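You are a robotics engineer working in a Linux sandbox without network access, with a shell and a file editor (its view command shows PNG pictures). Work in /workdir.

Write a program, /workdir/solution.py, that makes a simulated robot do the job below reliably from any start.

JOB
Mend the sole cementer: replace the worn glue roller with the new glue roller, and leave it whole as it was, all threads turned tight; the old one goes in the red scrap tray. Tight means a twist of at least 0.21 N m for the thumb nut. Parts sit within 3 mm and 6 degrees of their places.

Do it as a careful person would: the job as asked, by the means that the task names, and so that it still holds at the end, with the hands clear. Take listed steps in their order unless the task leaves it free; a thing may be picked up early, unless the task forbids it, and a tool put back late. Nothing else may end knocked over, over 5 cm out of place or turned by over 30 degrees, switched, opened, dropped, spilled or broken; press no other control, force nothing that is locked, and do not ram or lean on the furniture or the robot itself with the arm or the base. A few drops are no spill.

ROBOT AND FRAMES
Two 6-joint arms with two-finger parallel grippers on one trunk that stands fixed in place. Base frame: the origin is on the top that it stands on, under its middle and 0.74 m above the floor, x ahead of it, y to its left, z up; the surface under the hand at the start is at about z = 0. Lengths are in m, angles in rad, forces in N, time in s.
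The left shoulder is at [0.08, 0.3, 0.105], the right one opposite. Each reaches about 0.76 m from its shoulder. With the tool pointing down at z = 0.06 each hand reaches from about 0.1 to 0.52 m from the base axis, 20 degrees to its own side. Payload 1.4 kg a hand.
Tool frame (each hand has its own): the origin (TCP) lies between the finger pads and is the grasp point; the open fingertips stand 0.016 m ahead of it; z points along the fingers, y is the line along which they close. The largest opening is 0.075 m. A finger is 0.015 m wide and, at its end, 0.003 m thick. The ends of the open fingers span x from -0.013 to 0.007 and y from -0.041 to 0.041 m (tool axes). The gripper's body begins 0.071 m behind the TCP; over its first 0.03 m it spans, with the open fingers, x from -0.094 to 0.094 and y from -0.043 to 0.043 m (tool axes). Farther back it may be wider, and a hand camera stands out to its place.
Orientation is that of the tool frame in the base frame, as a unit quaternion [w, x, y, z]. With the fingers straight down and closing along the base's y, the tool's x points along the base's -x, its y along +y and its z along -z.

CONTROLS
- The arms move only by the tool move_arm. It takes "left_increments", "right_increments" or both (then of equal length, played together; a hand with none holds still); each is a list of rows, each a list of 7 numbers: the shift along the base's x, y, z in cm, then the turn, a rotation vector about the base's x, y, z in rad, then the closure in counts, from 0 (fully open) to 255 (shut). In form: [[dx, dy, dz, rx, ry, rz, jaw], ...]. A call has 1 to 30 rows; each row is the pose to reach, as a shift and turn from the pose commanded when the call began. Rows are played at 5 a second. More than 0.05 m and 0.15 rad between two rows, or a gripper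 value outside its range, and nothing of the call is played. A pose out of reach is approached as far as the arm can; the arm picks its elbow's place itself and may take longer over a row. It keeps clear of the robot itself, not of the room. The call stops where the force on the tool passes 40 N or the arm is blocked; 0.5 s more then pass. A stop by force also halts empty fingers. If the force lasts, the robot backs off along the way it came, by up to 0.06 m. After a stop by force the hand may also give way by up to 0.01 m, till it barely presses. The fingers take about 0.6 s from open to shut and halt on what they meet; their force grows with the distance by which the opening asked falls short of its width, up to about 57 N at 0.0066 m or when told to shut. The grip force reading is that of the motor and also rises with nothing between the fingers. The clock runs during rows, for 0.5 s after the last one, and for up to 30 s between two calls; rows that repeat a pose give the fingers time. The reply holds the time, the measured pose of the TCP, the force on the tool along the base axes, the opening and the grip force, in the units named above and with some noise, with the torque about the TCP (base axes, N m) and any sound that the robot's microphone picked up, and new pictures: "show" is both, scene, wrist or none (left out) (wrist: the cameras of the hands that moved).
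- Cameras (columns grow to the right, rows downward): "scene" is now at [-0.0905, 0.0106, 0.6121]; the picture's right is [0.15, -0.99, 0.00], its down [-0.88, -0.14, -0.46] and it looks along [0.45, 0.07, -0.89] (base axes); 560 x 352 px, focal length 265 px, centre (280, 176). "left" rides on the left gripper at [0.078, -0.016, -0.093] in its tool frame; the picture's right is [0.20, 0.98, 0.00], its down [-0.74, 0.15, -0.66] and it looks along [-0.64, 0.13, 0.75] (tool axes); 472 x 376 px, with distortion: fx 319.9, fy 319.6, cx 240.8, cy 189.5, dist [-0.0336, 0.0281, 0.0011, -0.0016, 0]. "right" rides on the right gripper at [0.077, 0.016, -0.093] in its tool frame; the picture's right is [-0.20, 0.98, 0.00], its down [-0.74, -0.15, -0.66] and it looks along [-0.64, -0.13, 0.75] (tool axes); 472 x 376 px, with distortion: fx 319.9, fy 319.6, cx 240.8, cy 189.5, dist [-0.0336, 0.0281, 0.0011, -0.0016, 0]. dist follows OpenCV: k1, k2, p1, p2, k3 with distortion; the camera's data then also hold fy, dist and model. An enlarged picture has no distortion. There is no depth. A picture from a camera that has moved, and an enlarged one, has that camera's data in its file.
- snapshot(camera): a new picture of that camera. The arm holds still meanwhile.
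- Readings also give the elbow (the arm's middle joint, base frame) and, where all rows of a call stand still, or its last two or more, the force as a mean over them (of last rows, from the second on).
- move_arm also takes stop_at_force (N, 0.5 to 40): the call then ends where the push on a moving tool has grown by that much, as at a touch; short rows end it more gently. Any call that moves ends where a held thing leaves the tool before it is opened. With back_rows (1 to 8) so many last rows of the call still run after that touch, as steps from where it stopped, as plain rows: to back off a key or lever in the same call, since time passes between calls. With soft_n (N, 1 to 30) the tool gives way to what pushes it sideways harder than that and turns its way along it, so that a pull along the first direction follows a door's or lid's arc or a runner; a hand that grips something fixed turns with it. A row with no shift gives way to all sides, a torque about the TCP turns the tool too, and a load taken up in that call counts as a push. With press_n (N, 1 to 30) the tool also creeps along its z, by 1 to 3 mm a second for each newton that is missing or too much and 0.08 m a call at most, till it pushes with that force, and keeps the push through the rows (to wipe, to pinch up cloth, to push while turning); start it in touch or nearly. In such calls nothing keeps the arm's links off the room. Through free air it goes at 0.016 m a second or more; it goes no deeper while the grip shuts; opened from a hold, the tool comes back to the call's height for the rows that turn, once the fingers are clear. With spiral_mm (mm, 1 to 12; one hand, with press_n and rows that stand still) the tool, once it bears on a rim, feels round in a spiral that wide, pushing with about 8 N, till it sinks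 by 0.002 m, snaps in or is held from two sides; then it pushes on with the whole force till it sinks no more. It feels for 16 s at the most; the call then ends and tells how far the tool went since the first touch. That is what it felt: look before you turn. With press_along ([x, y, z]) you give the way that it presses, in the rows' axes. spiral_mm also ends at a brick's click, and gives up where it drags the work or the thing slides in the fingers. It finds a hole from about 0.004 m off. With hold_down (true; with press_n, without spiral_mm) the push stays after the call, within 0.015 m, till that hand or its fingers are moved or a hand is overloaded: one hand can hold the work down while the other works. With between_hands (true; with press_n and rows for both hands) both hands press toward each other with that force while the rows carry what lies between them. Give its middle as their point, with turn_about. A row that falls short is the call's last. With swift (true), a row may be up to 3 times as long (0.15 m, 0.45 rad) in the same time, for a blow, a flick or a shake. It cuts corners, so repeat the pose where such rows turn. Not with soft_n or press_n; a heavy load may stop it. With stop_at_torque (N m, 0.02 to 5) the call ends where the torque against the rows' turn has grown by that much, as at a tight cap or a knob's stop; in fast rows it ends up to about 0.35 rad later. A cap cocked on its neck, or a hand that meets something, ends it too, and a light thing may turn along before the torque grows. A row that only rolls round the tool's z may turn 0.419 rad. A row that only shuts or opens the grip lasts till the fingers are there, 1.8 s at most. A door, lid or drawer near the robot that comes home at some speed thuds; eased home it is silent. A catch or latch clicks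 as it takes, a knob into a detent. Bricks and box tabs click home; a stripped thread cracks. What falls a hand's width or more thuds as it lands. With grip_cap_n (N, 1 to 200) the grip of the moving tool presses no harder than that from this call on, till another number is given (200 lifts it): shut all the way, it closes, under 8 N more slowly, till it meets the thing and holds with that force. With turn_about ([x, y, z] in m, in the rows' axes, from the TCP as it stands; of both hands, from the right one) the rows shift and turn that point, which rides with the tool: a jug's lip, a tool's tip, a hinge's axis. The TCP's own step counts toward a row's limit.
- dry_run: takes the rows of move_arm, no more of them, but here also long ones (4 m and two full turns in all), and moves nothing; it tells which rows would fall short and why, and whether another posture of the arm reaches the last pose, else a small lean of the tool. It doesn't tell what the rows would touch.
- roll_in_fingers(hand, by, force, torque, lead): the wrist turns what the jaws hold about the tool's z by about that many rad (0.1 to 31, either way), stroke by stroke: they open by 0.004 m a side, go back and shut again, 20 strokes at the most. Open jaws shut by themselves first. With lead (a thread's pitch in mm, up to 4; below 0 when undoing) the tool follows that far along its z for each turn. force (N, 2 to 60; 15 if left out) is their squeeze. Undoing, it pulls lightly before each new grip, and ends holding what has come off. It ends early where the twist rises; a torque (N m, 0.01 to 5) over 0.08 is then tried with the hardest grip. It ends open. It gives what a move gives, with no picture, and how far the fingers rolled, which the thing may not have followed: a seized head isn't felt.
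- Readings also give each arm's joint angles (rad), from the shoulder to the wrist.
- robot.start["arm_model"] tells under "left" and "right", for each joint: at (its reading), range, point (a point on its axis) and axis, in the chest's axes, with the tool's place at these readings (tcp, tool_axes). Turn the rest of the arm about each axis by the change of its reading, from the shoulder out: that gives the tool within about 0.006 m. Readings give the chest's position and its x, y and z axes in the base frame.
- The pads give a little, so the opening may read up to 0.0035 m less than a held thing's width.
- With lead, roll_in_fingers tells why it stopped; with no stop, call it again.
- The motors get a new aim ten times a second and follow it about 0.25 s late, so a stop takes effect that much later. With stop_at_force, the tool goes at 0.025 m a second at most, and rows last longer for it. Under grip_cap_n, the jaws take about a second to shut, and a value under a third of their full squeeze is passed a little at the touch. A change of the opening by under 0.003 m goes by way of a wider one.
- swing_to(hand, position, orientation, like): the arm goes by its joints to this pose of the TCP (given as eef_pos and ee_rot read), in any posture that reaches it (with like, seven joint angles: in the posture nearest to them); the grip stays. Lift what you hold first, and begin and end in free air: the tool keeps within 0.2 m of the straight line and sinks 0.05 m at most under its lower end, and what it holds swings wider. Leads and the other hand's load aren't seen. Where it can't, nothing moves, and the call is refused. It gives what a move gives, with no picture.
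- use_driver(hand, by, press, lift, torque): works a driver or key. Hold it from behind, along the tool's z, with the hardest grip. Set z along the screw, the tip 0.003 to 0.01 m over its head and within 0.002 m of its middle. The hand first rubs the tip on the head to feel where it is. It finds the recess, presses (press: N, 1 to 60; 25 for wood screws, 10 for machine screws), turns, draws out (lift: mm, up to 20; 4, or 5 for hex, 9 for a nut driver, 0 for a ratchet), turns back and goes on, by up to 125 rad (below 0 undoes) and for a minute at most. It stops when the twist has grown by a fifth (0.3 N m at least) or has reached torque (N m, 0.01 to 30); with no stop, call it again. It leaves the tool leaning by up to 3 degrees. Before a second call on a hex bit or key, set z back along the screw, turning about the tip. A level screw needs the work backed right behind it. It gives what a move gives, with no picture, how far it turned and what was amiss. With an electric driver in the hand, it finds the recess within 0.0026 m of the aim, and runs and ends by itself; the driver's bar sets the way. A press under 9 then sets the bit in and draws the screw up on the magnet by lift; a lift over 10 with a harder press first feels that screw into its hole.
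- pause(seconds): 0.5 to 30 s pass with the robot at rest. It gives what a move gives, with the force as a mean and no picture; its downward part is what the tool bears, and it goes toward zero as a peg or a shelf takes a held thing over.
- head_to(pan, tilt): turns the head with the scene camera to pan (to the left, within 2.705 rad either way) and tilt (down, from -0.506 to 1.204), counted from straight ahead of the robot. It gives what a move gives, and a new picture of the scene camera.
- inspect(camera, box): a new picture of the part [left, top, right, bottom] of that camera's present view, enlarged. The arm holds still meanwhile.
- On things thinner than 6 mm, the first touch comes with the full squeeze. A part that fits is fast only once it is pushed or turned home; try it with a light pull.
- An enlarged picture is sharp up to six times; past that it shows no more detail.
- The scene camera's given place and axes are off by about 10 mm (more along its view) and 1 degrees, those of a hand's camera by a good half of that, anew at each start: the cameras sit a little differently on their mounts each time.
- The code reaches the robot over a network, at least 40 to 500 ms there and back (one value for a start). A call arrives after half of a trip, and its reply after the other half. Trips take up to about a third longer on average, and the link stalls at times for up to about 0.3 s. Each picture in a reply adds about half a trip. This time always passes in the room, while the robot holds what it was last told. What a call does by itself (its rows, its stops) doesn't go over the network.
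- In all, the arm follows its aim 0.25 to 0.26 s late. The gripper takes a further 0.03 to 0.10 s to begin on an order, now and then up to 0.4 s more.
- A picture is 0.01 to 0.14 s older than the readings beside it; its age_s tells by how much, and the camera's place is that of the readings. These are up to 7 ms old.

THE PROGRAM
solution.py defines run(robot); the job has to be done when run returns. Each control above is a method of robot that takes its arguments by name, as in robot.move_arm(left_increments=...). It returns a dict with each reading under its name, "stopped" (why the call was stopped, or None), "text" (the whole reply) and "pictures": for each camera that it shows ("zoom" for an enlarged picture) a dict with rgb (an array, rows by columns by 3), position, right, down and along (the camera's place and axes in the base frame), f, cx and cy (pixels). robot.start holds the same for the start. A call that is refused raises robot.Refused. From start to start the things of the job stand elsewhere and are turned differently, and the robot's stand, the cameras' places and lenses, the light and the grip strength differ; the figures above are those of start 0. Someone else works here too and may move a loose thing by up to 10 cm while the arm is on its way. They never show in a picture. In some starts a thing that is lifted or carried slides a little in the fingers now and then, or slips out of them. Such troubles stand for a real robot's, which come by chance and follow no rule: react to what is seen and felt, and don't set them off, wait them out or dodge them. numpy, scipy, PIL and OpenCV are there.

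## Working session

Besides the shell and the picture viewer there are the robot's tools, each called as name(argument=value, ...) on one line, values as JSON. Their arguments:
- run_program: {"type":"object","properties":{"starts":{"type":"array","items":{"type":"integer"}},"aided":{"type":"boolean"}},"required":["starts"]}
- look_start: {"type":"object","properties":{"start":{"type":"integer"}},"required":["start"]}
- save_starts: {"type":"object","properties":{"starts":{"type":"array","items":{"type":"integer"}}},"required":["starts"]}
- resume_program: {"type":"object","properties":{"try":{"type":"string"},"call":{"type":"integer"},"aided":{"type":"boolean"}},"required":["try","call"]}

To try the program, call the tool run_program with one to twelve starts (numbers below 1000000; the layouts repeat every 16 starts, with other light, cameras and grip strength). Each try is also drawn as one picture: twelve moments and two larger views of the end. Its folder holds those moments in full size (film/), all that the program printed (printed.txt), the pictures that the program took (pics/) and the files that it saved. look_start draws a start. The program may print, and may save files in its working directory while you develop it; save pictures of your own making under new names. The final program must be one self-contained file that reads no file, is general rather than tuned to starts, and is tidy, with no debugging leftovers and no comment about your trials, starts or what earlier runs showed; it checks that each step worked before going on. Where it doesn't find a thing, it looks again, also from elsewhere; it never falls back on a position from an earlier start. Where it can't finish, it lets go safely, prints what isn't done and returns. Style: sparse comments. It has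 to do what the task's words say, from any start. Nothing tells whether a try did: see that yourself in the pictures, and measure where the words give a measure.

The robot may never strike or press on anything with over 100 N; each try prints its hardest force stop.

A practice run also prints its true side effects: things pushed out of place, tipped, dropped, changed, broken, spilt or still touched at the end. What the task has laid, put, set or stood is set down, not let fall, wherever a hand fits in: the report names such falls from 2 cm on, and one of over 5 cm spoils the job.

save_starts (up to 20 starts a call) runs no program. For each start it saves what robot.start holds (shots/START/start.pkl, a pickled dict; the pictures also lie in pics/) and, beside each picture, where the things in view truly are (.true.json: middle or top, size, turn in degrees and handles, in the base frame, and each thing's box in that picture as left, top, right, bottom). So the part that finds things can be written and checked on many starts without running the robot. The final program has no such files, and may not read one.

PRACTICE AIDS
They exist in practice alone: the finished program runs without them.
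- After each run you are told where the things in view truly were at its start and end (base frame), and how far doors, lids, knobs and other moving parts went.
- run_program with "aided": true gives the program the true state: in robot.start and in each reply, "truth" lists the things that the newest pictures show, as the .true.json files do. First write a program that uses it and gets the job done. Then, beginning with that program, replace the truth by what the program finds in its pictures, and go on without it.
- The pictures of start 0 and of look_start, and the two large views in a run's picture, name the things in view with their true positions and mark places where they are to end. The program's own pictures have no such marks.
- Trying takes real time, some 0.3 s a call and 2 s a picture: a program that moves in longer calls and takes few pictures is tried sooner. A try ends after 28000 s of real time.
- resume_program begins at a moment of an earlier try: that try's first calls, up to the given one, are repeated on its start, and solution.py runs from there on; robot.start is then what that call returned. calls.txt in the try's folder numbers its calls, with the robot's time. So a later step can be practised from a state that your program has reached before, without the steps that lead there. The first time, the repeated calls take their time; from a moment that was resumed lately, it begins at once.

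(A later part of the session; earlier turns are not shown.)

```bash
cd /workdir && cat src/f_job.py
```

```text
# ---------------------------------------------------------------- handling

def hump(values):
    """The lowest profile over the values that only rises and then only falls."""
    return np.minimum(np.maximum.accumulate(values), np.maximum.accumulate(values[::-1])[::-1])


class Handler(Bench):
    """Picks things up, carries them and sets them down."""

    def route(self, arm, goal, opening, clearance, margin=0.012):
        """Poses up to above a goal, over everything in between, leaning the hand where the height needs it."""
        relief = Relief(self.known([arm.load]), margin)
        points = hand_surface(round(max(arm.width, opening or 0) / MM), hollow=False)
        if arm.load:
            points = np.r_[points, apply(arm.load.held, arm.load.surface)]
        way = arm.sweep(goal)
        tips = np.zeros(len(way))
        for _ in range(14):
            path = [arm.tipped(T, tip) for T, tip in zip(way, tips)]
            least = [T[2, 3] + max(0, clearance - relief.headroom(apply(T, points))) for T in path]
            heights = hump(maximum_filter1d(least, 3))
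            path = [shifted(T, Z * (z - T[2, 3])) for T, z in zip([*path, path[-1]], [*heights, least[-1]])]
            short = np.array([not arm.reaches(T) for T in path[:-1]])
            if not short.any():
                return [path[0], *path[:-1], *path[-2:]]
            tips = hump(tips + short * 3 * DEG)
        return []

    def travel(self, arm, goal, opening=None, clearance=0.012):
        path = self.route(arm, goal, opening, clearance) or self.route(arm, goal, opening, clearance, 0.004)
        if not path:
            raise Trouble(f"a place is out of the {arm.name} arm's reach")
        say("travel", arm.name, "top %.0f end %.0f" % (max(T[2, 3] for T in path) / MM, path[-1][2, 3] / MM))
        arm.move(*path, opening=opening)

    def rest(self, arm):
        goal = pose(arm.shoulder * [1, 1, 0] + (0.22, 0.03 * arm.side, 0.17), hand_down(0, 10 * DEG))
        if not arm.opening:
            arm.grip(min(arm.width + 0.016, arm.OPEN))
        if norm(gap(goal, arm.T)[:2]) > 0.03 or arm.T[2, 3] < 0.14:
            self.travel(arm, goal, clearance=0.045 if self.missing() else 0.012)

    def get_bearings(self, arm):
        """Look at the machine from three sides to learn how far the arm's readings are off."""
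        middle, sure = self.frame.T[:3, 3], self.calibrate_mount(arm)
        for aside, degrees in ((0, -20), (0.03, 35), (-0.04, -50)):
            heading = arm.bearing(middle) + arm.side * degrees * DEG
            place = middle + turn(Z * arm.bearing(middle)) @ (-0.035, -arm.side * aside, 0.2)
            self.travel(arm, pose(place, hand_down(heading, 15 * DEG)), clearance=0.02 if arm.sightings else 0.045)
            sure = sure or self.calibrate_mount(arm)
            self.sight(arm)
        self.rest(arm)
        if len(arm.sightings) < 2:
            raise Trouble(f"the {arm.name} hand's camera does not find the machine")

    def at_machine(self, part):
        """Whether a part is in, on or over the machine's upright frame."""
        return (abs(apply(inv(self.frame.T) @ part.T, part.surface)[:, :2]) < (0.034, 0.07)).all(1).any()

    def perched(self, part):
        return part.foot() > 0.016 or self.at_machine(part)

    def views(self, arm, part):
        return [self.sight(arm)] + ([self.watch(part)] if self.at_machine(part) else [])

    def scout(self, thing):
        """Yield what the head and then the hand cameras find of a thing."""
        hints = [] if thing.last is None else [(0.5, thing.last)]
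        for hint in self.survey(thing):
            hints.append(hint)
            yield hint
        places = [T[:3, 3] for match, T in sorted(hints, key=lambda hint: -hint[0])[:3] if match > 0.3]
        ring = apply(self.frame.T, [(0.12, -0.05, 0), (0, -0.14, 0), (-0.08, 0, 0), (0, 0, 0), (0, 0.16, 0),
                                    (0.14, 0.1, 0), (0.12, 0.3, 0), (0.12, -0.2, 0), (0.05, -0.35, 0)])
        for place in places + sorted(ring, key=lambda place: norm(place - [*places, place][0])):
            arm = min(self.arms, key=lambda arm: norm(place - arm.shoulder))
            for heading in arm.bearing(place) - arm.side * np.array([0, 50, 100, 140]) * DEG:
                goal = pose(place * [1, 1, 0] + turn(Z * heading) @ (-0.07, 0, 0.17), hand_down(heading, 0))
                if arm.reaches(arm.tipped(goal, 15 * DEG)) and self.route(arm, goal, arm.OPEN, 0.04):
                    self.travel(arm, goal, arm.OPEN, 0.04)
                    view = self.sight(arm)
                    self.rest(arm)
                    yield from self.candidates(thing, view)
                    break

    def take_stock(self):
        """Make sure where every loose thing is."""
        for thing in sorted(self.loose, key=lambda thing: thing.T is not None):
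            if not thing.seated and (thing.T is None or thing.tries or not self.confirm(thing)):
                thing.lose()
                if self.choose(thing, self.scout(thing)) and isinstance(thing, Part):
                    thing.judge(self.misfit(thing))
                    check(self, thing)

    def holds(self, part, grips):
        """Yield the part's poses, and the grips on them, that the open hand can come down to."""
        relief = Relief(self.known())
        for T, grip in product(part.spins(part.T), grips):
            tool = T @ grip.tool
            if tool[2, 2] < -0.55 and abs(tool[2, 1]) < 0.6:
                if relief.headroom(apply(tool, hand_surface(grip.opening))) > 0.001:
                    yield T, grip

    def unhindered(self, arm, path, choosy=True):
        """Whether the arm has room along a path, and its wrist at the end of it."""
        motor = arm.wrist_motor(path[-1])
        nearest = min(norm(apply(thing.T, thing.surface) - motor).min() for thing in self.known([arm.load]))
        return nearest > (0.048 if choosy else 0.028) and arm.clears_body(path)

    def can_take(self, arm, T, grip, choosy=True):
        tool = T @ grip.tool
        path = arm.serves(T[:3, 3]) and arm.reaches(tool) and self.route(arm, tool, grip.opening * MM, 0.03)
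        return bool(path) and self.unhindered(arm, [*path, tool], choosy)

    def handy(self, part):
        """Whether a part lies so that its own arm can take it with the usual grip."""
        misfit = self.misfit(part)
        if norm(misfit[:2]) < 0.005 and norm(misfit[3:]) < 10 * DEG:
            part.T = part.aligned(part.T, self.home(part))
            return True
        for T, grip in self.holds(part, [part.usual]):
            if len(part.tries) < 3 and self.can_take(part.arm, T, grip):
                part.T = T
                return True
        return False

    @staticmethod
    def righting(part, T, tool, opening, leeway):
        """The rank and attitude of the most upright lie in which a part can be set down from a grip."""
        points = apply(tool, hand_corners(opening))
        ways = [*product(part.lies[:1], (0, 10, 20, 32)), *product(part.lies[1:], (0, 6, 12))]
        for rank, (down, short) in enumerate(ways):
            R = swing(T[:3, :3] @ down, -Z, short * DEG) @ T[:3, :3]
            if (points @ R[2]).min() + leeway > (part.corners @ R[2]).min() and abs(tool[:3, 1] @ R[2]) < 0.47:
                return rank, R
        return 99, T[:3, :3]

    def plan(self, part):
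        """The arm and grip with which to take a part that is to lie handy beside the machine."""
        if self.handy(part):
            return part.arm, part.usual
        options = []
        for spare, cost in ((18, 0), (32, 0.3), (10, 1.5)):
            for T, grip in self.holds(part, part.grips(spare)):
                rank, R = self.righting(part, T, grip.tool, grip.opening, -0.001)
                slant = max((T @ grip.tool)[2, 2], R[2] @ grip.tool[:3, 2])
                off_centre = norm(apply(grip.tool, np.multiply(part.pad, MM)) - part.centroid) / 0.1
                drawback = rank + cost + slant + off_centre + (grip.width < 6)
                options.append((RNG.normal(drawback, part.whim / 3), T, grip))
        options.sort(key=lambda option: option[0])
        for choosy, (_, T, grip), arm in product((True, False), options[:150], self.arms[::part.arm.side]):
            if self.can_take(arm, T, grip, choosy):
                part.T = T
                say("plan", arm.name, "cost %.2f" % _, len(options), grip.width, grip.opening, (T @ grip.tool)[:3, 2] * 100)
                return arm, grip
        raise Trouble(f"the {part.name} lies where no hand can take it")

    def room(self, arm):
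        """A pose on free, flat ground near its spot for what an arm holds."""
        part, tool = arm.load, inv(arm.load.held)
        relief = Relief(self.known([part]), 0.008)
        crowd = Relief([other for other in self.known([part]) if other in self.loose], 0.016)
        _, R = self.righting(part, part.T, tool, part.gripped.opening, 0.005)
        if R[2, 2] > 0.8:
            R = turn(Z * (yaw_of(self.frame.T @ part.aligned(part.seat, np.eye(4))) - yaw_of(R))) @ R
        else:   # with its top towards its arm, it can be righted next
            R = turn(Z * (RNG.normal(125 * DEG * part.arm.side, part.whim) - np.arctan2(R[1, 2], R[0, 2]))) @ R
        steps = 0.1 * np.sinh(np.linspace(-2, 2, 41))
        options = sorted(product(np.arange(-180, 180, 30) * DEG, steps, steps),
                         key=lambda option: 0.1 * abs(option[0]) + np.hypot(*option[1:]))
        refusals = 0
        for choosy, (yaw, x, y) in product((True, False), options):
            place, spin = apply(self.frame.T, (*part.spot + (x, y), 0)), turn(Z * yaw)
            footprint = apply(pose(place, spin @ R), np.r_[part.corners, part.sample])
            ground = relief.under(footprint)
            if crowd.under(footprint).any() or ground.max() > min(ground.min() + 0.003, 0.02):
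                continue
            T = part.resting(pose(place, spin @ R), np.median(ground))
            points = apply(T @ tool, hand_surface(part.gripped.opening))
            grasps = [(arm, T @ tool), (part.arm, pose(T[:3, 3], spin @ self.home(part)[:3, :3]) @ part.usual.tool)]
            del grasps[1 + choosy:]
            if 0.08 < place[0] < 0.45 and (relief.under(points) <= np.maximum(points[:, 2], ground.max())).all():
                if all(who.serves(place) and who.reaches(grasp) for who, grasp in grasps):
                    if refusals > 60 or all(self.unhindered(who, who.sweep(grasp)) for who, grasp in grasps):
                        say("room", choosy, yaw / DEG, x / MM, y / MM, refusals)
                        return T
                    refusals += 1
        raise Trouble(f"there is no room for the {part.name}")

    def reach_for(self, arm, part, grip):
        """Bring the open fingers round a part, looking at it on the way."""
        looks = [(0.03, spread([8, 8, 2], [2, 2, 8])), (0.012, spread([3, 3, 1.5], [2, 2, 3]))]
        for clearance, doubt in looks[1:] if part.seated else looks:
            self.travel(arm, part.T @ grip.tool, grip.opening * MM, clearance)
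            if part.seated:
                self.sight(arm)
            else:
                self.expect(part, self.views(arm, part), doubt)
        goal, bias = part.T @ grip.tool, arm.bias
        arm.move(shifted(goal, Z * min(0.02, arm.T[2, 3] - goal[2, 3])), goal, pace=0.015)
        view = self.sight(arm)
        if not part.seated:
            self.expect(part, [view], spread([2, 2, 1], 1.5))
        arm.settle(part.T @ grip.tool, [np.multiply(part.pad, MM)])
        if norm(gap(part.T @ grip.tool, arm.T)[:3]) > 0.003:    # the hand rests on something, and that is no bias
            arm.bias = bias

    @staticmethod
    def seize(arm, part, grip):
        arm.grip(0)
        say("seized", part.name, arm.width, arm.reading("gripper_force"))
        if not 0.85 * grip.width - 1 < arm.width / MM < grip.width + 4:
            part.lose()
            raise Trouble(f"the fingers miss the {part.name}")
        part.held, part.gripped, part.tries = inv(arm.T) @ part.T, grip, []

    def take(self, arm, part, grip):
        self.reach_for(arm, part, grip)
        if isinstance(part, Nut) and part.seated:
            self.unscrew(part)
        else:
            self.seize(arm, part, grip)
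        arm.load, arm.load_width, part.seated = part, arm.width, False
        self.lift(arm)
        self.expect(part, self.views(arm, part), spread(2, 3))

    def lift(self, arm):
        """Raise the load until it is clear of what stood round it."""
        part, start = arm.load, arm.T
        height = 0.011 - Relief(self.known([part]), 0.006).headroom(apply(part.T, part.surface))
        for rise in np.linspace(0, height, int(np.ceil(max(height, 0) / 0.02)) + 1)[1:]:
            goal = shifted(start, Z * rise)
            arm.move(goal, pace=0.008, touch=True)
            say("lift", mmdeg(gap(arm.T, goal)), arm.reading("contact_force"), arm.width)
            if goal[2, 3] - arm.T[2, 3] > 0.012 and arm.reaches(goal):
                self.wiggle(arm, goal)
                if goal[2, 3] - arm.T[2, 3] > 0.012:
                    self.let_go(arm)
                    raise Trouble(f"the {part.name} is stuck")

    @staticmethod
    def wiggle(arm, goal):
        angles = np.arange(1, 19) * np.pi / 3
        path = [nudged(goal, np.r_[np.cos(a), np.sin(a), 0, 0, 0, 3 * np.sin(1.5 * a)] * 0.004 * a / angles[-1])
                for a in angles]
        arm.move(*path, goal, touch=True)

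    def set_down(self, arm, T):
        part = arm.load
        self.travel(arm, T @ inv(part.held))
        seen = self.measure(part, [self.sight(arm)], spread(1, 2))
        self.lower(arm, T @ inv(part.held) if seen else arm.T)

    def lower(self, arm, goal):
        """Sink until the ground bears the load, and let go."""
        arm.move(shifted(goal, Z * 0.008), pace=0.015)
        arm.settle(shifted(goal, Z * 0.006), within=1.5 * MM, tries=2)
        for sink in np.arange(0.003, 0.09, 0.003):
            arm.move(shifted(goal, -Z * sink), pace=0.004, touch=True)
            say("down", sink, mmdeg(gap(arm.T, goal)), arm.reading("contact_force"))
            if arm.T[2, 3] - goal[2, 3] + sink > 0.003:
                break
        self.let_go(arm)

    def let_go(self, arm):
        part = arm.load
        arm.move(arm.T, touch=True)
        part.T, arm.load = arm.T @ part.held, None
        arm.grip(part.gripped.opening * MM)
        self.travel(arm, arm.T)
        self.expect(part, self.views(arm, part), spread([3, 3, 2], 3))
        part.judge(self.misfit(part))

    def park(self, part):
        arm, grip = self.plan(part)
        self.take(arm, part, grip)
        self.set_down(arm, self.room(arm))

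    def stand_back(self):
        for arm in self.arms:
            if arm.load:
                self.measure(arm.load, self.views(arm, arm.load), spread(2, 2))
                self.lift(arm)
                self.set_down(arm, self.room(arm))
            self.rest(arm)


# ---------------------------------------------------------------- the job

class Mechanic(Handler):
    """Takes the machine apart and puts it together again."""

    def line_up(self, arm):
        """Carry the load over its seat and see how it sits in the fingers."""
        part = arm.load
        self.travel(arm, self.home(part) @ inv(part.held))
        self.expect(part, self.views(arm, part), part.creep * spread(1, 1.3))
        part.held = part.aligned(part.held, inv(part.usual.tool))
        slide = gap(inv(part.held), part.usual.tool)
        say("slide", mmdeg(slide))
        if norm(slide[:3] * (1, 0.6, 1)) > 0.009 or norm(slide[3:]) > 8 * DEG:
            raise Trouble(f"the {part.name} sits askew in the fingers")
        goal = self.home(part) @ inv(part.held)
        above = shifted(goal, Z * (arm.T[2, 3] - goal[2, 3] - 0.004))
        if arm.reaches(above):
            arm.settle(above, apply(part.held, part.corners), 2 * MM)

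    def hover(self, arm, gate, scatter):
        """Hold the load just above a narrow place on the way to its seat; give the tool's pose for the seat."""
        part = arm.load
        arm.move(shifted(self.home(part) @ inv(part.held), Z * (gate + 0.007)), pace=0.01, touch=True)
        self.expect(part, self.views(arm, part), part.creep * spread(0.4, 0.4))
        seat = shifted(self.home(part) @ inv(part.held), np.r_[RNG.normal(0, scatter, 2), 0])
        arm.move(shifted(seat, Z * (gate + 0.003)), pace=0.004)
        arm.settle(shifted(seat, Z * (gate + 0.0025)), apply(part.held, part.corners))
        say("hover", mmdeg(gap(arm.T @ part.held, self.home(part))))
        return seat

    @staticmethod
    def lag(arm, goal):
        """How far the highest corner of the load has stayed above its place."""
        corners = apply(arm.load.held, arm.load.corners)
        return (apply(arm.T, corners) - apply(goal, corners))[:, 2].max()

    def push(self, arm, goal, allowed):
        arm.move(goal, pace=0.004, touch=True)
        say("push %.1f" % (self.lag(arm, goal) / MM), mmdeg(gap(arm.T @ arm.load.held, self.home(arm.load))), arm.reading("contact_force"))
        if self.lag(arm, goal) > allowed:
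            self.wiggle(arm, shifted(goal, Z * (self.lag(arm, goal) - 0.004)))
            arm.move(goal, pace=0.004, touch=True)
            say("wiggled %.1f" % (self.lag(arm, goal) / MM), mmdeg(gap(arm.T @ arm.load.held, self.home(arm.load))), arm.reading("contact_force"))
        return self.lag(arm, goal) <= allowed

    def insert(self, arm):
        part = arm.load
        self.line_up(arm)
        for gate, end in zip(part.gates, [*np.add(part.gates[1:], 0.007), -0.003]):
            for attempt in range(8):
                seat = self.hover(arm, gate, 0.15 * attempt * MM)
                heights = np.linspace(gate - 0.008, end, int((gate - end) / 0.018) + 2)
                if all(self.push(arm, shifted(seat, Z * z), 0.0055) for z in heights) or self.lag(arm, seat) < 0.004:
                    break
            else:
                raise Trouble(f"the {part.name} does not go into its place")
        self.let_go(arm)
        if isinstance(part, PressureRoller):
            self.ease_home(arm, part)
        if not part.seated:
            raise Trouble(f"the {part.name} does not sit right")

    def ease_home(self, arm, roller):
        """If one end of the roller sits high, draw its collar off the gap block there and press it down."""
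        for pull in (0.005, 0.009):
            misfit = self.misfit(roller)
            if not roller.seated or misfit[2] < 0.0007:
                return
            self.reach_for(arm, roller, roller.usual)
            self.seize(arm, roller, roller.usual)
            arm.load, arm.load_width, roller.seated = roller, arm.width, False
            end, seat = np.sign(misfit[3]), shifted(roller.seat, -Z * 0.003)
            drawn = shifted(seat, -Y * end * pull)
            dipped = [spun(T, -X * end * 2 * DEG) for T in (drawn, seat)]
            arm.move(*(self.frame.T @ T @ inv(roller.held) for T in (drawn, *dipped, seat)), pace=0.002, touch=True)
            say("eased", mmdeg(gap(arm.T @ roller.held, self.home(roller))), arm.reading("contact_force"))
            self.let_go(arm)

    def on_stud(self, nut, heading, rise=0.0):
        """The tool's pose round a nut on its stud; heading counts from the middle of the wrist's range."""
        return spun(shifted(self.home(nut), Z * (nut.slack + rise)), Z * heading) @ nut.wrench

    def heading(self, nut):
        return yaw_of(nut.arm.T @ inv(self.on_stud(nut, 0)))

    def scope(self, nut):
        """How far the hand can swing about the stud to either side."""
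        for limit in np.array([88, 75, 60]) * DEG:
            if all(nut.arm.reaches(self.on_stud(nut, side * limit, nut.THREAD - nut.slack + 0.006)) for side in SIDES):
                return limit
        return 45 * DEG

    def stroke(self, nut, end, rise=0.0, step=0.125, **options):
        headings = np.linspace(self.heading(nut), end, int(abs(end - self.heading(nut)) / step) + 2)[1:]
        nut.T = shifted(self.home(nut), Z * nut.slack)
        return nut.arm.follow([self.on_stud(nut, heading, rise) for heading in headings], **options)

    def regrip(self, nut, heading, look):
        """Open the fingers, swing back and grip the nut anew."""
        if not nut.arm.opening:
            nut.arm.grip(0.042)
        nut.wrench = nut.usual.tool
        self.stroke(nut, heading, step=0.25, swift=True)
        if look:
            self.sight(nut.arm)
            check(self, nut)
            self.stroke(nut, heading)
        self.seize(nut.arm, nut, nut.usual)

    def comes_off(self, nut):
        """Pull lightly at a gripped nut."""
        arm, heading = nut.arm, self.heading(nut)
        for pull, least in ((0.012, 0.0025), (0.017, 0.006)):
            self.stroke(nut, heading, pull, touch=True)
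            say("pull %.1f" % (((arm.T @ nut.held)[2, 3] - nut.T[2, 3]) / MM), arm.width, arm.reading("contact_force"))
            if (arm.T @ nut.held)[2, 3] - self.home(nut)[2, 3] - nut.slack < least:
                self.stroke(nut, heading, touch=True)
                return False
        return True

    def unscrew(self, nut):
        nut.tight, nut.wrench = False, nut.usual.tool
        scope = self.scope(nut)
        for count in range(int(12 * np.pi / scope)):
            self.regrip(nut, -scope, count % 4 == 0)
            self.stroke(nut, scope, 0.002, touch=True)
            nut.slack = min(nut.slack + 0.95 * nut.PITCH * scope / np.pi, nut.THREAD)
            if nut.slack > nut.THREAD - nut.PITCH and self.comes_off(nut):
                say("strokes", count + 1, scope / DEG)
                nut.held = nut.aligned(nut.held, inv(nut.usual.tool))
                return
        raise Trouble("the thumb nut does not come off")

    def start_thread(self, nut):
        """Press the held nut on its stud and turn it until it withstands a light pull."""
        arm = nut.arm
        for attempt in range(5):
            self.line_up(arm)
            seat = self.hover(arm, nut.gates[0], 0.35 * attempt * MM)
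            nut.slack, nut.wrench = nut.THREAD, inv(nut.held)
            self.push(arm, shifted(seat, Z * (nut.slack - 0.002)), 0.0035)
            self.stroke(nut, -self.scope(nut), -0.003, touch=True)
            say("turned", mmdeg(gap(arm.T @ nut.held, self.home(nut))), arm.reading("ft_torque") * 100)
            if not self.comes_off(nut):
                arm.load, nut.seated = None, True
                return
        if nut.last is not None:    # once out of sight, it may have turned over unnoticed
            nut.held = nut.held @ pose(Z * 0.005, turn(X * np.pi))
        raise Trouble("the thumb nut does not take the thread")

    def screw_down(self, nut):
        nut.wrench = nut.usual.tool
        arm, scope = nut.arm, self.scope(nut)
        for count in range(int(10 * np.pi / scope)):
            nut.slack = max(nut.slack - 0.95 * nut.PITCH * scope / np.pi, 0)
            self.regrip(nut, scope, count % 4 == 0)
            if self.stroke(nut, -scope, -0.001, touch=True, stop_at_torque=0.12)["stopped"]:
                nut.tight = self.tighten(nut, -scope - 4 * DEG)
                if nut.tight:
                    break
        say("strokes", count + 1, scope / DEG)
        arm.grip(0.042)
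        self.stroke(nut, 0, step=0.25, swift=True)
        self.travel(arm, arm.T)
        self.expect(nut, self.views(arm, nut), spread([1, 1, 3], 1))
        nut.judge(self.misfit(nut))
        if not nut.tight:
            raise Trouble("the thumb nut does not come tight")

    def tighten(self, nut, end):
        """Turn on in small steps until the twist, less the joints' friction, is well over what is asked."""
        twists = [0]
        for heading in np.arange(self.heading(nut), end, -4 * DEG)[1:]:
            self.stroke(nut, heading, -0.001, touch=True)
            twists.append(nut.arm.reading("ft_torque")[2])
            say("twist %.0f" % (heading / DEG), twists[-1], "j6 %.1f" % (nut.arm.lead[5] / DEG), nut.arm.width)
            if min(twists[-2:]) > 0.42:
                return True
        return False

    def fit(self, part):
        if part.seated:
            self.reach_for(part.arm, part, part.usual)
        else:
            self.take(part.arm, part, part.usual)
        if not isinstance(part, Nut):
            return self.insert(part.arm)
        if not part.seated:
            self.start_thread(part)
        self.screw_down(part)

    def in_tray(self, arm):
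        """The pose in the middle of the tray for what an arm holds."""
        part = arm.load
        poses = [part.resting(spun(self.tray.T, Z * flip), self.tray.T[2, 3] + 0.004) for flip in (0, np.pi)]
        return min(poses, key=lambda T: abs(arm.joints_for(T @ inv(part.held), arm.zero)[5]))

    def scrap(self, part):
        arm = part.arm
        self.take(arm, part, part.usual)
        for _ in range(3):
            T = self.in_tray(arm)
            self.travel(arm, shifted(T @ inv(part.held), Z * 0.05))
            self.expect(self.tray, [self.sight(arm)], spread([10, 1, 2], [0.5, 0.5, 5]))     # its ends are hidden
            if norm(gap(T, self.in_tray(arm))[:2]) < 0.012:
                break
        self.set_down(arm, self.in_tray(arm))

    def done(self, part):
        if part is not self.worn:
            return part.seated and (part not in self.nuts or part.tight)
        if part.T is None or self.tray.T is None:
            return False
        return (abs(apply(inv(self.tray.T) @ part.T, part.corners)) < (0.062, 0.117, 0.06)).all()

    def undone(self):
        return [part for part in (self.worn, self.new, *self.upper) if not self.done(part)]

    def strays(self, part):
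        """The parts to lay handy before work goes on with this one: the uppermost and the displaced first."""
        def priority(other):
            displaced = norm((inv(self.frame.T) @ other.T)[:2, 3] - other.spot) > 0.015
            return other.foot() + 0.02 * displaced - 0.02 * len(other.tries) - 0.003 * part.detours[other]

        strays = [other for other in self.undone() if other.T is not None and not other.seated
                  and (other is part or self.at_machine(other) or part.detours[other] < 4)
                  and (self.perched(other) or not self.handy(other))]
        return [] if strays == [part] and self.handy(part) else sorted(strays, key=priority, reverse=True)

    def covers(self, part):
        """The parts that have to come off the machine before this one can go in or out, from the top down."""
        if part is self.worn and not self.at_machine(part):
            return []
        return [other for other in reversed(self.upper)
                if other.seat[2, 3] > part.seat[2, 3] and self.at_machine(other) and other.T[2, 3] > 0.075]

    def in_the_way(self, part):
        """The parts to park before work can go on with this one, which may itself be among them."""
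        strays = self.strays(part)
        urgent = [other for other in strays if not self.at_machine(other) and len(other.tries) < 2]
        if not self.missing():
            return urgent + self.covers(part) if self.covers(part) else strays
        if not urgent:
            raise Trouble(f"the {self.missing()[0].name} is nowhere to be seen")
        return urgent

    def step(self):
        """Take stock and do one thing; tell whether there was anything left to do."""
        self.stand_back()
        for arm in self.arms:
            if len(arm.sightings) < 2:
                self.get_bearings(arm)
        self.take_stock()
        if not self.undone():
            return False
        due = self.undone()[0]
        first = self.in_the_way(due)
        action, part = (self.park, first[0]) if first else (self.scrap if due is self.worn else self.fit, due)
        say("-----", action.__name__, part.name)
        due.detours[part] += 1
        part.tries.append(part.T)
        part.handled += 1
        action(part)
        return True

    def mend(self):
        self.locate_things()
        setbacks = Counter()
        for _ in staged(self, range(50)):
            try:
                if not self.step():
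                    return
            except Trouble as trouble:
                say("TROUBLE", trouble)
                setback = str(trouble), *self.undone()[:1]
                setbacks[setback] += 1
                if setbacks[setback] > 4:
                    raise
        raise Trouble("too much went wrong")

    def give_up(self):
        """Set down whatever is held, right where it is, and take the hands away."""
        for arm in self.arms:
            with suppress(Trouble):
                if arm.load:
                    drop = Relief(self.known([arm.load])).headroom(apply(arm.load.T, arm.load.surface))
                    self.lower(arm, shifted(arm.T, -Z * drop))
            with suppress(Trouble):
                self.rest(arm)


def run(robot):
    mechanic = Mechanic(robot)
    try:
        mechanic.mend()
        print("The glue roller is replaced, both thumb nuts are tight and the worn roller lies in the scrap tray.")
    except Trouble as trouble:
        mechanic.give_up()
        left_over = ", ".join(part.name for part in mechanic.undone())
        print(f"Not finished: {trouble}. Not in place or not tight: {left_over}.")
```

```bash
cd /workdir && cat src/d_arm.py && cat src/e_world.py
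```

```text
# ---------------------------------------------------------------- arms

class Link:
    """The robot's controls, with the newest readings."""

    def __init__(self, robot):
        self.robot = robot
        self.readings = dict(robot.start)

    def call(self, name, **arguments):
        try:
            reply = getattr(self.robot, name)(**arguments)
        except self.robot.Refused as refusal:
            raise Trouble(f"{name} was refused: {refusal}") from refusal
        self.readings.update(reply)
        return reply


class Arm:
    """One arm, driven in world poses by way of what its camera has shown about its readings."""

    STICTION = np.array([0.28, 0.47, 0.47, 0.35, 0.35, 0.33]) * DEG
    STIFFNESS = np.array([80, 80, 80, 10, 10, 10])
    OPEN = 0.075

    def __init__(self, link, name):
        self.link, self.name, self.side = link, name, 1 if name == "left" else -1
        model = link.readings["arm_model"][name]
        self.used = norm(np.array(model["axis"])) > 0.5
        self.axes, self.points, self.zero, self.limits = (np.array(model[key], float)[self.used]
                                                          for key in ("axis", "point", "at", "range"))
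        self.chest = pose(link.readings["chest position"])
        self.shoulder = apply(self.chest, self.points[0])
        self.flange = pose(model["tcp"], turn(rotvec(np.array(model["tool_axes"]).T)))
        self.q = self.aim = self.solve(self.read_pose(), self.zero)
        self.bias = np.zeros(6)
        self.play = np.zeros(6)
        self.travel = np.zeros(6)
        self.opening = self.OPEN
        self.sightings = []
        self.mount = None
        self.load, self.load_width = None, 0

    def reading(self, key):
        return np.array(self.link.readings[f"{self.name}_{key}"], float)

    def read_pose(self):
        return pose(self.reading("eef_pos"), Rotation.from_quat(np.roll(self.reading("ee_rot"), -1)).as_matrix())

    @property
    def width(self):
        return float(self.reading("width"))

    @property
    def T(self):
        return nudged(self.forward(self.q)[0], self.error(self.q))

    def forward(self, q):
        T, axes, points = self.chest, [], []
        for axis, point, R in zip(unit(self.axes), self.points, turn(unit(self.axes) * (q - self.zero)[:, None])):
            axes.append(T[:3, :3] @ axis)
            points.append(apply(T, point))
            T = T @ pose(point - R @ point, R)
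        T = T @ self.flange
        return T, np.c_[np.cross(axes, T[:3, 3] - points), axes].T

    def solve(self, T, q):
        for _ in range(30):
            here, J = self.forward(q)
            step = np.linalg.solve(J.T @ J + 1e-5 * np.eye(6), J.T @ gap(T, here))
            q = q + step / max(1, 2 * abs(step).max())
            if abs(step).max() < 1e-4:
                break
        return q

    def joints_for(self, T, q):
        for _ in range(3):
            q = self.solve(nudged(T, -self.error(q)), q)
        return q

    def reaches(self, T, margin=0.04):
        q = self.joints_for(T, self.zero)
        inside = (q > self.limits[:, 0] + margin) & (q < self.limits[:, 1] - margin)
        return inside.all() and norm(gap(T, nudged(self.forward(q)[0], self.error(q)))) < 0.01

    def serves(self, point):
        """Whether a point is far enough from where the other arm rests."""
        return point[1] * self.side > -0.18

    def sweep(self, goal):
        """Poses from here, the wrist eased off its end, to a goal as the joints would go; the height changes evenly."""
        start, end = self.T, self.joints_for(goal, self.zero)
        eased = np.r_[self.q[:5], np.clip(self.q[5], *self.limits[5] + (0.08, -0.08))]
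        count = int(max(abs(end - eased).max() / 0.12, norm(gap(goal, start)[:3]) / 0.02)) + 2
        way = [nudged(self.forward(q)[0], self.error(q)) for q in np.linspace(eased, end, count)]
        return [shifted(T, Z * (z - T[2, 3])) for T, z in zip(way, np.linspace(start[2, 3], goal[2, 3], count))]

    def tipped(self, T, angle):
        """T with the fingers leaning farther away from the shoulder, which lets the arm reach higher."""
        return nudged(T, np.r_[0, 0, 0, unit(np.cross(T[:3, 3] - self.shoulder, Z)) * angle])

    def limbs(self):
        """Clouds of points round the arm's links and its hand."""
        T = self.T
        joints = [self.shoulder, self.reading("elbow"), *apply(T, [(-0.045, 0, -0.25), (-0.045, 0, -0.19)])]
        ball = np.r_[unit(CUBE), np.eye(3), -np.eye(3)] * 0.047
        return [*(np.r_[a + ball, b + ball] for a, b in zip(joints, joints[1:])),
                *(apply(T, box.corners()) for box in hand(self.width / MM))]

    def wrist_motor(self, T):
        """Where the motor that stands out from the wrist is, with the tool at T."""
        outward = turn(Z * self.side * self.joints_for(T, self.zero)[5]) @ -X
        return apply(T, (-0.044, 0, -0.166) + 0.075 * outward)

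    def bearing(self, point):
        return np.arctan2(*(point - self.shoulder)[1::-1])

    # The error of the readings is a Gaussian process: fixed offsets of the joints, the base and the
    # camera, a part that drifts with posture, the gears' play, and a part that any motion renews.

    def state(self, q):
        T, J = self.forward(q)
        base = np.c_[np.r_[X, 0, 0, 0] * 0.01, np.r_[Y, 0, 0, 0] * 0.01, np.r_[Z, 0, 0, 0] * 0.001]
        tool = np.kron(np.eye(2), T[:3, :3]) * spread(0.7, 0.4)
        fixed = np.c_[J * 2.2 * DEG, J * self.play * 0.2 * DEG, base, tool]
        return q, self.travel + abs(q - self.q), J, fixed

    @staticmethod
    def kernel(these, those):
        (qa, ta, Ja, Fa), (qb, tb, Jb, Fb) = (map(np.array, zip(*states)) for states in (these, those))
        drift = (0.35 * DEG) ** 2 * np.exp(-0.5 * (((qa[:, None] - qb) * [1, 4, 3, 3, 2, 0.7]) ** 2).sum(-1))
        fresh = (0.15 * DEG) ** 2 * np.exp(-abs(ta[:, None] - tb) / (3 * DEG))
        blocks = np.einsum("aij,abj,bkj->aibk", Ja, drift[..., None] + fresh, Jb)
        return blocks.reshape(6 * len(qa), -1) + np.vstack(Fa) @ np.vstack(Fb).T

    def error(self, q):
        if not self.sightings:
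            return np.zeros(6)
        return self.kernel([self.state(q)], self.states) @ self.weights

    def doubt(self):
        now = [self.state(self.q)]
        if not self.sightings:
            return self.kernel(now, now)
        cross = self.kernel(now, self.states)
        return self.kernel(now, now) - cross @ self.inverse @ cross.T

    def learn(self, T, covariance):
        noise = covariance + np.diag(spread(0.15, 0.06) ** 2)
        self.sightings.append((self.state(self.q), gap(T, self.forward(self.q)[0]), noise))
        del self.sightings[8:-40]
        self.states, errors, noises = zip(*self.sightings)
        self.inverse = np.linalg.inv(self.kernel(self.states, self.states) + block_diag(*noises))
        self.weights = self.inverse @ np.concatenate(errors)

    def sag(self, q):
        """How far the joints give under the load."""
        if not self.load:
            return np.zeros(6)
        T, J = self.forward(q)
        lever = T[:3, :3] @ apply(self.load.held, self.load.centroid)
        return self.load.weight * J.T @ np.r_[Z, np.cross(lever, Z)] / self.STIFFNESS

    @property
    def lead(self):
        return self.aim - self.q - self.bias - self.sag(self.q)

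    def follow(self, path, **options):
        """Play world poses as rows. Each joint is led by as much as its friction holds it back."""
        q, lead, aims = self.q, np.clip(self.lead, -self.STICTION, self.STICTION), []
        for T in path:
            goal = self.joints_for(T, q)
            q, lead = goal, np.clip(lead + 3 * (goal - q), -self.STICTION, self.STICTION)
            aims.append(q + lead + self.bias + self.sag(q))
        return self.drive(aims, **options)

    def rows(self, poses):
        start = self.forward(self.aim)[0]
        jaw = float(np.clip(255 * (1 - self.opening / self.OPEN), 0, 255))
        rows = [[*map(float, gap(T, start) * [100, 100, 100, 1, 1, 1]), jaw] for T in poses]
        return {f"{self.name}_increments": rows}

    def clears_body(self, path):
        """Ask the robot whether the arm can go along a path, and a little inward, without meeting its body."""
        path = [*path, shifted(path[-1], unit(self.shoulder - path[-1][:3, 3]) * (0.008, 0.008, 0))]
        joints = [self.q]
        for stretch in np.array_split(path, min(len(path), 30)):
            joints.append(self.joints_for(stretch[-1], joints[-1]))
        reply = self.link.call("dry_run", **self.rows(self.forward(q)[0] for q in joints[1:]))
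        return "would meet" not in reply["text"]

    def drive(self, aims, opening=None, touch=False, **options):
        """Send joint aims. Unless the hand may touch something, what they miss is learnt as a bias."""
        if opening is not None:
            self.opening = opening
        poses = [self.forward(self.aim)[0]]
        for aim in aims:
            poses += between(poses[-1], self.forward(aim)[0], 0.048, 0.4 if options.get("swift") else 0.145)
        reply = self.link.call("move_arm", **self.rows(poses[1:]), **options)
        q = self.solve(self.read_pose(), self.reading("joint angles")[self.used])
        self.travel = self.travel + abs(q - self.q)
        self.play = np.clip(self.play + (q - self.q) / (0.25 * DEG), -1, 1)
        self.q, self.aim = q, aims[-1]
        if reply["stopped"] or "out of reach" in reply["text"]:
            self.aim = q
        elif not touch:
            self.bias = self.bias + 0.6 * (self.lead - np.clip(self.lead, -self.STICTION, self.STICTION))
        if self.load and self.width < 0.6 * self.load_width:
            self.load.T = self.T @ self.load.held
            self.load.lose()
            name, self.load = self.load.name, None
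            raise Trouble(f"the {name} slipped out of the fingers")
        return reply

    def move(self, *goals, pace=0.03, **options):
        path = [self.T]
        for goal in goals:
            path += between(path[-1], goal, pace, 0.13)
        for stretch in np.array_split(path[1:], (len(path) + 25) // 27):
            reply = self.follow(stretch, **options)
            if reply["stopped"]:
                raise Trouble(f"the {self.name} arm was stopped: {reply['stopped']}")
        return reply

    def settle(self, goal, points=((0, 0, 0),), within=1.0 * MM, tries=4):
        """Creep until these points of the tool are at their places."""
        bias = self.bias
        for _ in range(tries):
            if norm((apply(goal, points) - apply(self.T, points)) * [1, 1, 0.6]).max() < within:
                break
            self.follow([goal])
            self.bias = np.clip(self.bias, bias - 0.5 * DEG, bias + 0.5 * DEG)

    def grip(self, opening):
        """Let the joints go slack where they are, then move the fingers."""
        return self.drive([self.q + self.bias] * 2, opening, touch=True)


# ---------------------------------------------------------------- looking

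# A patch of colour: how unlikely it is, where it lies, the point of the thing that it shows, and to within how many mm.
Patch = namedtuple("Patch", "oddness spot middle doubt")


class Bench:
    """What is known of the things on the bench, and the ways to look at them."""

    def __init__(self, robot):
        self.link = Link(robot)
        left, right = self.arms = [Arm(self.link, name) for name in ("left", "right")]
        self.worn, self.new = GlueRoller("worn", left, (172, 130)), GlueRoller("new", right, (-30, -235))
        self.nuts = [Nut(left, (170, -50)), Nut(right, (170, -145))]
        self.upper = [Block(right, (172, -235)), Block(left, (172, 40)), PressureRoller(right, (0, -235)),
                      Plate(left, (100, -3)), *self.nuts]
        self.frame = Thing("sole cementer", FRAME, [("green", (37, 20, 12), 170)],
                           riders=[(part.shape, part.seat) for part in (self.worn, *self.upper)])
        self.cradle = Thing("cradle", CRADLE, [("orange", (0, 0, 30), 68)], riders=[(self.new.shape, pose(Z * 0.03))])
        self.tray = Thing("scrap tray", TRAY, [("red", (0, 0, 15), 155)], twofold=True, heave=1.5)
        self.leaflet = Thing("leaflet", LEAFLET, [("green", (-84, -154, 0), 45)], lies=[turn(Y * 54 * DEG) @ -Z])
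        self.stand = Thing("robot", STAND, T=np.eye(4))
        self.loose = [self.tray, self.worn, self.new, *self.upper]
        self.parts = [self.frame, self.cradle, self.leaflet, self.stand, *self.loose]
        self.head_mount = self.head_error = np.eye(4)
        self.wide = View(robot.start["pictures"]["scene"])

    def known(self, without=()):
        for arm in self.arms:
            if arm.load:
                arm.load.T = arm.T @ arm.load.held
        return [thing for thing in self.parts if thing.T is not None and thing not in without]

    def missing(self):
        return [thing for thing in self.loose if thing.T is None]

    def bodies(self, without=()):
        return [(thing.shape, thing.T) for thing in self.known(without)]

    def home(self, part):
        return self.frame.T @ part.seat

    def misfit(self, part):
        """How far a part is from its seat, in the machine's axes."""
        return gap(part.aligned(inv(self.frame.T) @ part.T, part.seat), part.seat)

    def head_view(self, picture):
        view = View(picture)
        view.T = view.read @ self.head_error
        view.hidden = view.cover([cloud for arm in self.arms for cloud in arm.limbs()], round(0.005 * view.f))
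        return view

    def face(self, point):
        way = point - self.wide.eye
        pan, tilt = np.arctan2(way[1], way[0]), min(np.arctan2(-way[2], norm(way[:2])), 1.2)
        self.head_error = self.head_mount
        self.wide = self.head_view(self.link.call("head_to", pan=float(pan), tilt=float(tilt))["pictures"]["scene"])
        if self.frame.T is not None:
            self.head_error = inv(self.wide.read) @ self.registered(self.wide, 5).T
        return self.wide

    def closeup(self, points, margin=1.1):
        if angle(points.mean(0) - self.wide.eye, self.wide.T[:3, 2]) > 24 * DEG:
            self.face(points.mean(0))
        pixels, size = self.wide.project(points), self.wide.size
        half = size / 2 * np.clip((np.ptp(pixels, axis=0) * margin / size).max(), 1 / 6, 1)
        middle = np.clip((pixels.min(0) + pixels.max(0)) / 2, half, size - half)
        box = [int(round(edge)) for edge in (*(middle - half), *(middle + half))]
        return self.head_view(self.link.call("inspect", camera="scene", box=box)["pictures"]["zoom"])

    def hand_view(self, arm):
        view = View(self.link.call("snapshot", camera=arm.name)["pictures"][arm.name])
        view.T = arm.mount
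        root = np.r_[FINGER[[0, 12]], [(-75, 2, -62), (6, 45, -62)]]
        pieces = FINGER[3:9], FINGER[[1, 3, 8, 10]], FINGER[[0, 1, 10, 11]], FINGER[[0, 11, 12]], root
        clouds = [points * MM for piece in pieces for points in fingers(arm.width, np.r_[piece, piece * [1, 0, 1]])]
        view.hidden = view.cover([*clouds, list(product((-0.1, 0), (-0.1, 0.1), [-0.064]))], 3)
        view.T = arm.T @ arm.mount
        return view

    def calibrate_mount(self, arm):
        """Tell from the fingers' silhouettes how the camera sits on the hand."""
        view = View(self.link.call("snapshot", camera=arm.name)["pictures"][arm.name])
        view.T = stated = inv(arm.read_pose()) @ view.read
        shape = [Outline("black", points) for points in fingers(arm.width)]
        fit = Fit([view], [(shape, np.eye(4))], stated, spread([3.5, 3.5, 7], 0.4))
        arm.mount = inv(fit.motion) @ stated
        note("mount", arm.name, fit.match, fit.motion)
        return fit.match > 0.65

    def landmarks(self, but=None):
        """The bodies of the frame and of the parts that sit in it, and those of all else."""
        machine = [self.frame] + [part for part in self.loose if part.seated and part is not but]
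        return [(part.shape, part.T) for part in machine], self.bodies(machine)

    def sight(self, arm):
        """Take a picture with the hand camera and correct the arm's pose by the machine in it."""
        view, T = self.hand_view(arm), arm.T
        bodies, others = self.landmarks()
        doubt = arm.doubt() + np.diag(spread(1, 0.3) ** 2)
        for width in (1.3, 2, 3):
            fit = Fit([view], bodies, pose(T[:3, 3]), width ** 2 * doubt, others)
            if fit.match > 0.48 and fit.size > 40:
                arm.learn(inv(fit.motion) @ T, fit.covariance)
                view.T = inv(fit.motion) @ view.T
                break
        note("sight", f"{arm.name} n={fit.size:.0f} w={width} sd={np.sqrt(np.diag(fit.covariance))[:3].max()/MM:.1f}", fit.match, pose(-fit.step[:3], turn(-fit.step[3:])), view, bodies, others)
        return view

    def registered(self, view, mm, but=None):
        """A view from the head, set right by the machine in it."""
        bodies, others = self.landmarks(but)
        fit = Fit([view], bodies, self.frame.T, spread([mm, mm, 1.2], 0.2), others)
        if fit.match > 0.4:
            view.T = inv(fit.motion) @ view.T
        note("watch", mm, fit.match, pose(fit.step[:3], turn(fit.step[3:])))
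        return view

    def watch(self, part):
        view = self.closeup(np.r_[apply(part.T, part.corners), apply(self.frame.T, self.frame.corners)], 1.05)
        return self.registered(view, 3, part)

    def measure(self, thing, views, doubt):
        """Fit a thing to the views; tell whether it was there."""
        others, fit = self.bodies([thing]), None
        holders = [arm for arm in self.arms if arm.load is thing]
        frame = pose(thing.T[:3, 3], self.frame.T[:3, :3]) if isinstance(thing, Part) else thing.T
        for width, enough in ((1, 0.72), (3, 0.45 if holders else 0), (7, 0)):
            again = Fit(views, [(thing.shape, thing.T)], frame, width * doubt, others)
            if not fit or again.match > fit.match + 0.05:
                fit = again
            if fit.match >= enough:
                break
        found = fit.match > min(0.34 + 15 * norm(fit.step[:3]), 0.43) and fit.size >= 10
        for view in views:
            note("measure", f"{thing.name} n={fit.size:.0f}", fit.match, pose(fit.step[:3], turn(fit.step[3:])), view, [(thing.shape, fit.motion @ thing.T)], others)
        if found:
            thing.T = thing.aligned(fit.motion @ thing.T, thing.T)
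            for arm in holders:
                thing.held = inv(arm.T) @ thing.T
        check(self, thing)
        return found or fit.size < 10

    def expect(self, thing, views, doubt):
        if not self.measure(thing, views, doubt):
            if all(arm.load is not thing for arm in self.arms):
                thing.lose()
            raise Trouble(f"the {thing.name} is not where it was")

    def settled(self, thing, T):
        """A pose set level on the low, flat ground under it, if it is nearly so."""
        down = min((S[:3, :3] @ lie for S in thing.spins(T) for lie in thing.lies), key=lambda down: down[2])
        level = thing.aligned(pose(T[:3, 3], swing(down, -Z) @ T[:3, :3]), T)
        tilt = norm(apply(level, thing.corners) - apply(T, thing.corners)).max()
        floor = np.median(Relief(self.known([thing])).under(apply(level, thing.sample)))
        level = thing.resting(level, floor)
        return level if tilt < 0.005 and floor < 0.02 and -0.006 < level[2, 3] - T[2, 3] < 0.011 else T

    def confirm(self, thing):
        """Tell from the head whether a thing still lies where it was left."""
        thing.T = self.settled(thing, thing.T)
        view = self.closeup(apply(thing.T, thing.corners), 2)
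        there = self.measure(thing, [view], spread([2.5, 2.5, 0.3], [0.5, 0.5, 3]))
        thing.T = thing.way_round(thing.T, view)
        return there

    def patches(self, view, thing):
        """Patches of a thing's colours that nothing known accounts for."""
        found = []
        for colour, middle, size in thing.marks:
            alike = [apply(T, solid.corners()) for shape, T in self.bodies([thing]) for solid in shape
                     if solid.colour == "paper" or norm(tint(COLOURS[solid.colour]) - tint(COLOURS[colour])) < 0.15]
            mask = cv2.morphologyEx(view.mask(colour) & (1 - view.cover(alike, 3)), cv2.MORPH_CLOSE, np.ones((5, 5)))
            _, _, stats, centres = cv2.connectedComponentsWithStats(mask)
            for area, spot in zip(stats[1:, 4], view.on_plane(centres, 0.03)[1:]):
                oddness = abs(np.log(area / (size * MM * view.f / norm(spot - view.eye)) ** 2))
                if oddness < 2.2 and abs(spot[0] - 0.25) < 0.4 and abs(spot[1]) < 0.65:
                    far = 0 if thing.last is None else norm(spot[:2] - thing.last[:2, 3]) / 0.2
                    found.append(Patch(oddness + far, spot, np.multiply(middle, MM), 2 + size * (1 + oddness) / 10))
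        return found

    def guesses(self, view, thing, patch, down, ground):
        """Yield poses of a thing at rest that put its mark on a patch, with how well their edges fit."""
        ray, others = patch.spot - view.eye, self.bodies([thing])
        line = view.eye + np.outer((np.arange(0.19, 0, -0.003) - view.eye[2]) / ray[2], ray)
        points = np.r_[thing.corners, thing.sample] - patch.middle
        yaws = np.arange(-180, 180, 12) * DEG
        if thing.twofold:
            yaws = yaws[::2] / 2 + (0 if thing.last is None else yaw_of(thing.last))
        if thing.axis is not None and abs(thing.axis @ down) > 0.99:
            yaws = [0]
        for yaw in yaws:
            R = turn(Z * yaw) @ swing(down, -Z)
            air = np.array([ground.headroom(line[:, None] + points @ R.T),
                            line[:, 2] + (points @ R[2]).min() - ground.under(line)])
            lands = (air[:, :-1] > 0.0015) & (air[:, 1:] <= 0.0015) & (air[:, 1:] > -0.005)
            for point in line[1:][lands.any(0)]:
                T = pose(point - R @ patch.middle, R)
                trace = Trace(view, thing.bodies(T), others)
                if len(trace.points) > 10:
                    tries = RNG.standard_normal((500, 6)) * spread([patch.doubt, patch.doubt, 0], [1, 1, 5])
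                    reach = max(4, patch.doubt * MM / 4 * view.f / norm(point - view.eye))
                    scores = trace.scores(pose(point), tries, reach) / (trace.weight[:260].sum() + 7)
                    step = tries[scores.argmax()]
                    yield scores.max(), thing.aligned(pose(point + step[:3], turn(step[3:])) @ pose(-point) @ T, T)

    def rate(self, view, thing, T, doubt):
        """Fit a pose to a view and rate it by its edges, the colours between them and how much of it shows."""
        others = self.bodies([thing])
        doubt = spread([doubt, doubt, thing.heave], [thing.wobble, thing.wobble, 5])
        fit = Fit([view], thing.bodies(T), pose(T[:3, 3]), doubt, others)
        T = thing.way_round(thing.aligned(fit.motion @ T, T), view)
        pixels = view.project(apply(T, thing.sample))
        (near, _, own, _), (far, *_) = (cast(view, pixels, bodies) for bodies in (thing.bodies(T), others))
        seen = view.shows(pixels) & (near < far)
        off = norm((view.lookup(view.tint, pixels) + (0.13, 0, 0) - own) * (0.5, 1, 1))
        alike = (seen & (off < 0.13 + 0.35 * norm(own[:, 1:]))).sum() / (seen.sum() + 1)
        return fit.match * min(1, alike / 0.7) * min(1, seen.mean() / 0.5) ** 0.5 * thing.credit(T), T

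    def find(self, view, thing, patch):
        """The pose of a thing that best explains a patch, with its rating."""
        ground, results = Relief(self.known([thing]) if isinstance(thing, Part) else []), [(0, None)]
        for odds, down in thing.attitudes():
            if odds <= 0.9 and any(match > 0.62 for match, _ in results):
                break
            guesses = sorted(self.guesses(view, thing, patch, down, ground), key=lambda guess: -guess[0])
            ratings = [self.rate(view, thing, T, 4 + patch.doubt / 3) for _, T in guesses[:3]]
            results += [(odds * match, T) for match, T in ratings]
        match, T = max(results, key=lambda result: result[0])
        note("find", f"{thing.name} odd={patch.oddness:.1f}", match, T, view, thing.bodies(T) if T is not None else None, self.bodies([thing]))
        return match, T

    def candidates(self, thing, view, enlarge=False):
        """Yield rated poses at which a view may show a thing."""
        places = []
        if thing.last is not None:
            if Relief(self.known([thing])).headroom(apply(thing.last, thing.surface)) < 0.01:
                places.append(self.settled(thing, thing.last))
            if isinstance(thing, Part) and norm((thing.last - self.home(thing))[:2, 3]) < 0.05:
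                places.append(shifted(self.home(thing), Z * 0.004))
        for T in places:
            close = self.closeup(apply(T, thing.corners), 2) if enlarge else view
            match, T = self.rate(close, thing, T, 5)
            note("recall", thing.name, match, T, close, thing.bodies(T), self.bodies([thing]))
            yield match, T
        for patch in sorted(self.patches(view, thing), key=lambda patch: patch.oddness)[:4]:
            around = patch.spot + unit(CUBE) * norm(thing.corners - patch.middle).max()
            yield self.find(self.closeup(around, 1.5) if enlarge else view, thing, patch)

    def survey(self, thing):
        """Yield what the head finds of a thing ahead and to either side."""
        for y in (0, 0.36, -0.36):
            middle = np.array([0.24, y, 0])
            view = self.face(middle)
            if isinstance(thing, Part):
                view = self.closeup(middle + CUBE * (0.22, 0.25, 0), 1)
            yield from self.candidates(thing, view, enlarge=thing is not self.leaflet)

    def choose(self, thing, candidates):
        """Take a thing to be at the best of some poses, asking less of it the longer the search lasts."""
        best, chosen = thing.proof, None
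        for count, (match, T) in enumerate(candidates):
            if match > best:
                best, chosen = match, T
            if best > max(0.64 - 0.01 * count, 0.5):
                break
        if chosen is None:
            thing.proof = max(thing.proof - 0.04, 0.3)
        else:
            thing.T = self.settled(thing, chosen)
        return chosen is not None

    def locate_things(self):
        """Find the machine, make its foot the world's level, and find what stands round it."""
        if not self.choose(self.frame, self.survey(self.frame)):
            raise Trouble("the sole cementer is nowhere to be seen")
        T = self.frame.T
        view = self.closeup(apply(T, self.frame.corners))
        fit = Fit([view], self.frame.bodies(T), T, spread(8, 1.5))
        T = fit.motion @ T
        self.frame.T = pose(view.on_plane(view.project(T[:3, 3]), 0)[0], turn(Z * yaw_of(T)))
        self.head_mount = self.head_error = inv(view.read) @ self.frame.T @ inv(T) @ view.T
        note("machine", "", fit.match, self.frame.T)
        for nut in self.nuts:
            heading = nut.arm.bearing(self.home(nut)[:3, 3]) + nut.arm.side * np.pi / 2
            nut.seat = spun(nut.seat, Z * (heading - yaw_of(T)))
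        for part in (self.worn, *self.upper):
            part.T, part.seated = self.home(part), True
        for thing in (self.cradle, self.leaflet):
            self.choose(thing, self.survey(thing))
        if self.cradle.T is not None:
            self.new.T = shifted(self.cradle.T, Z * 0.03)
```

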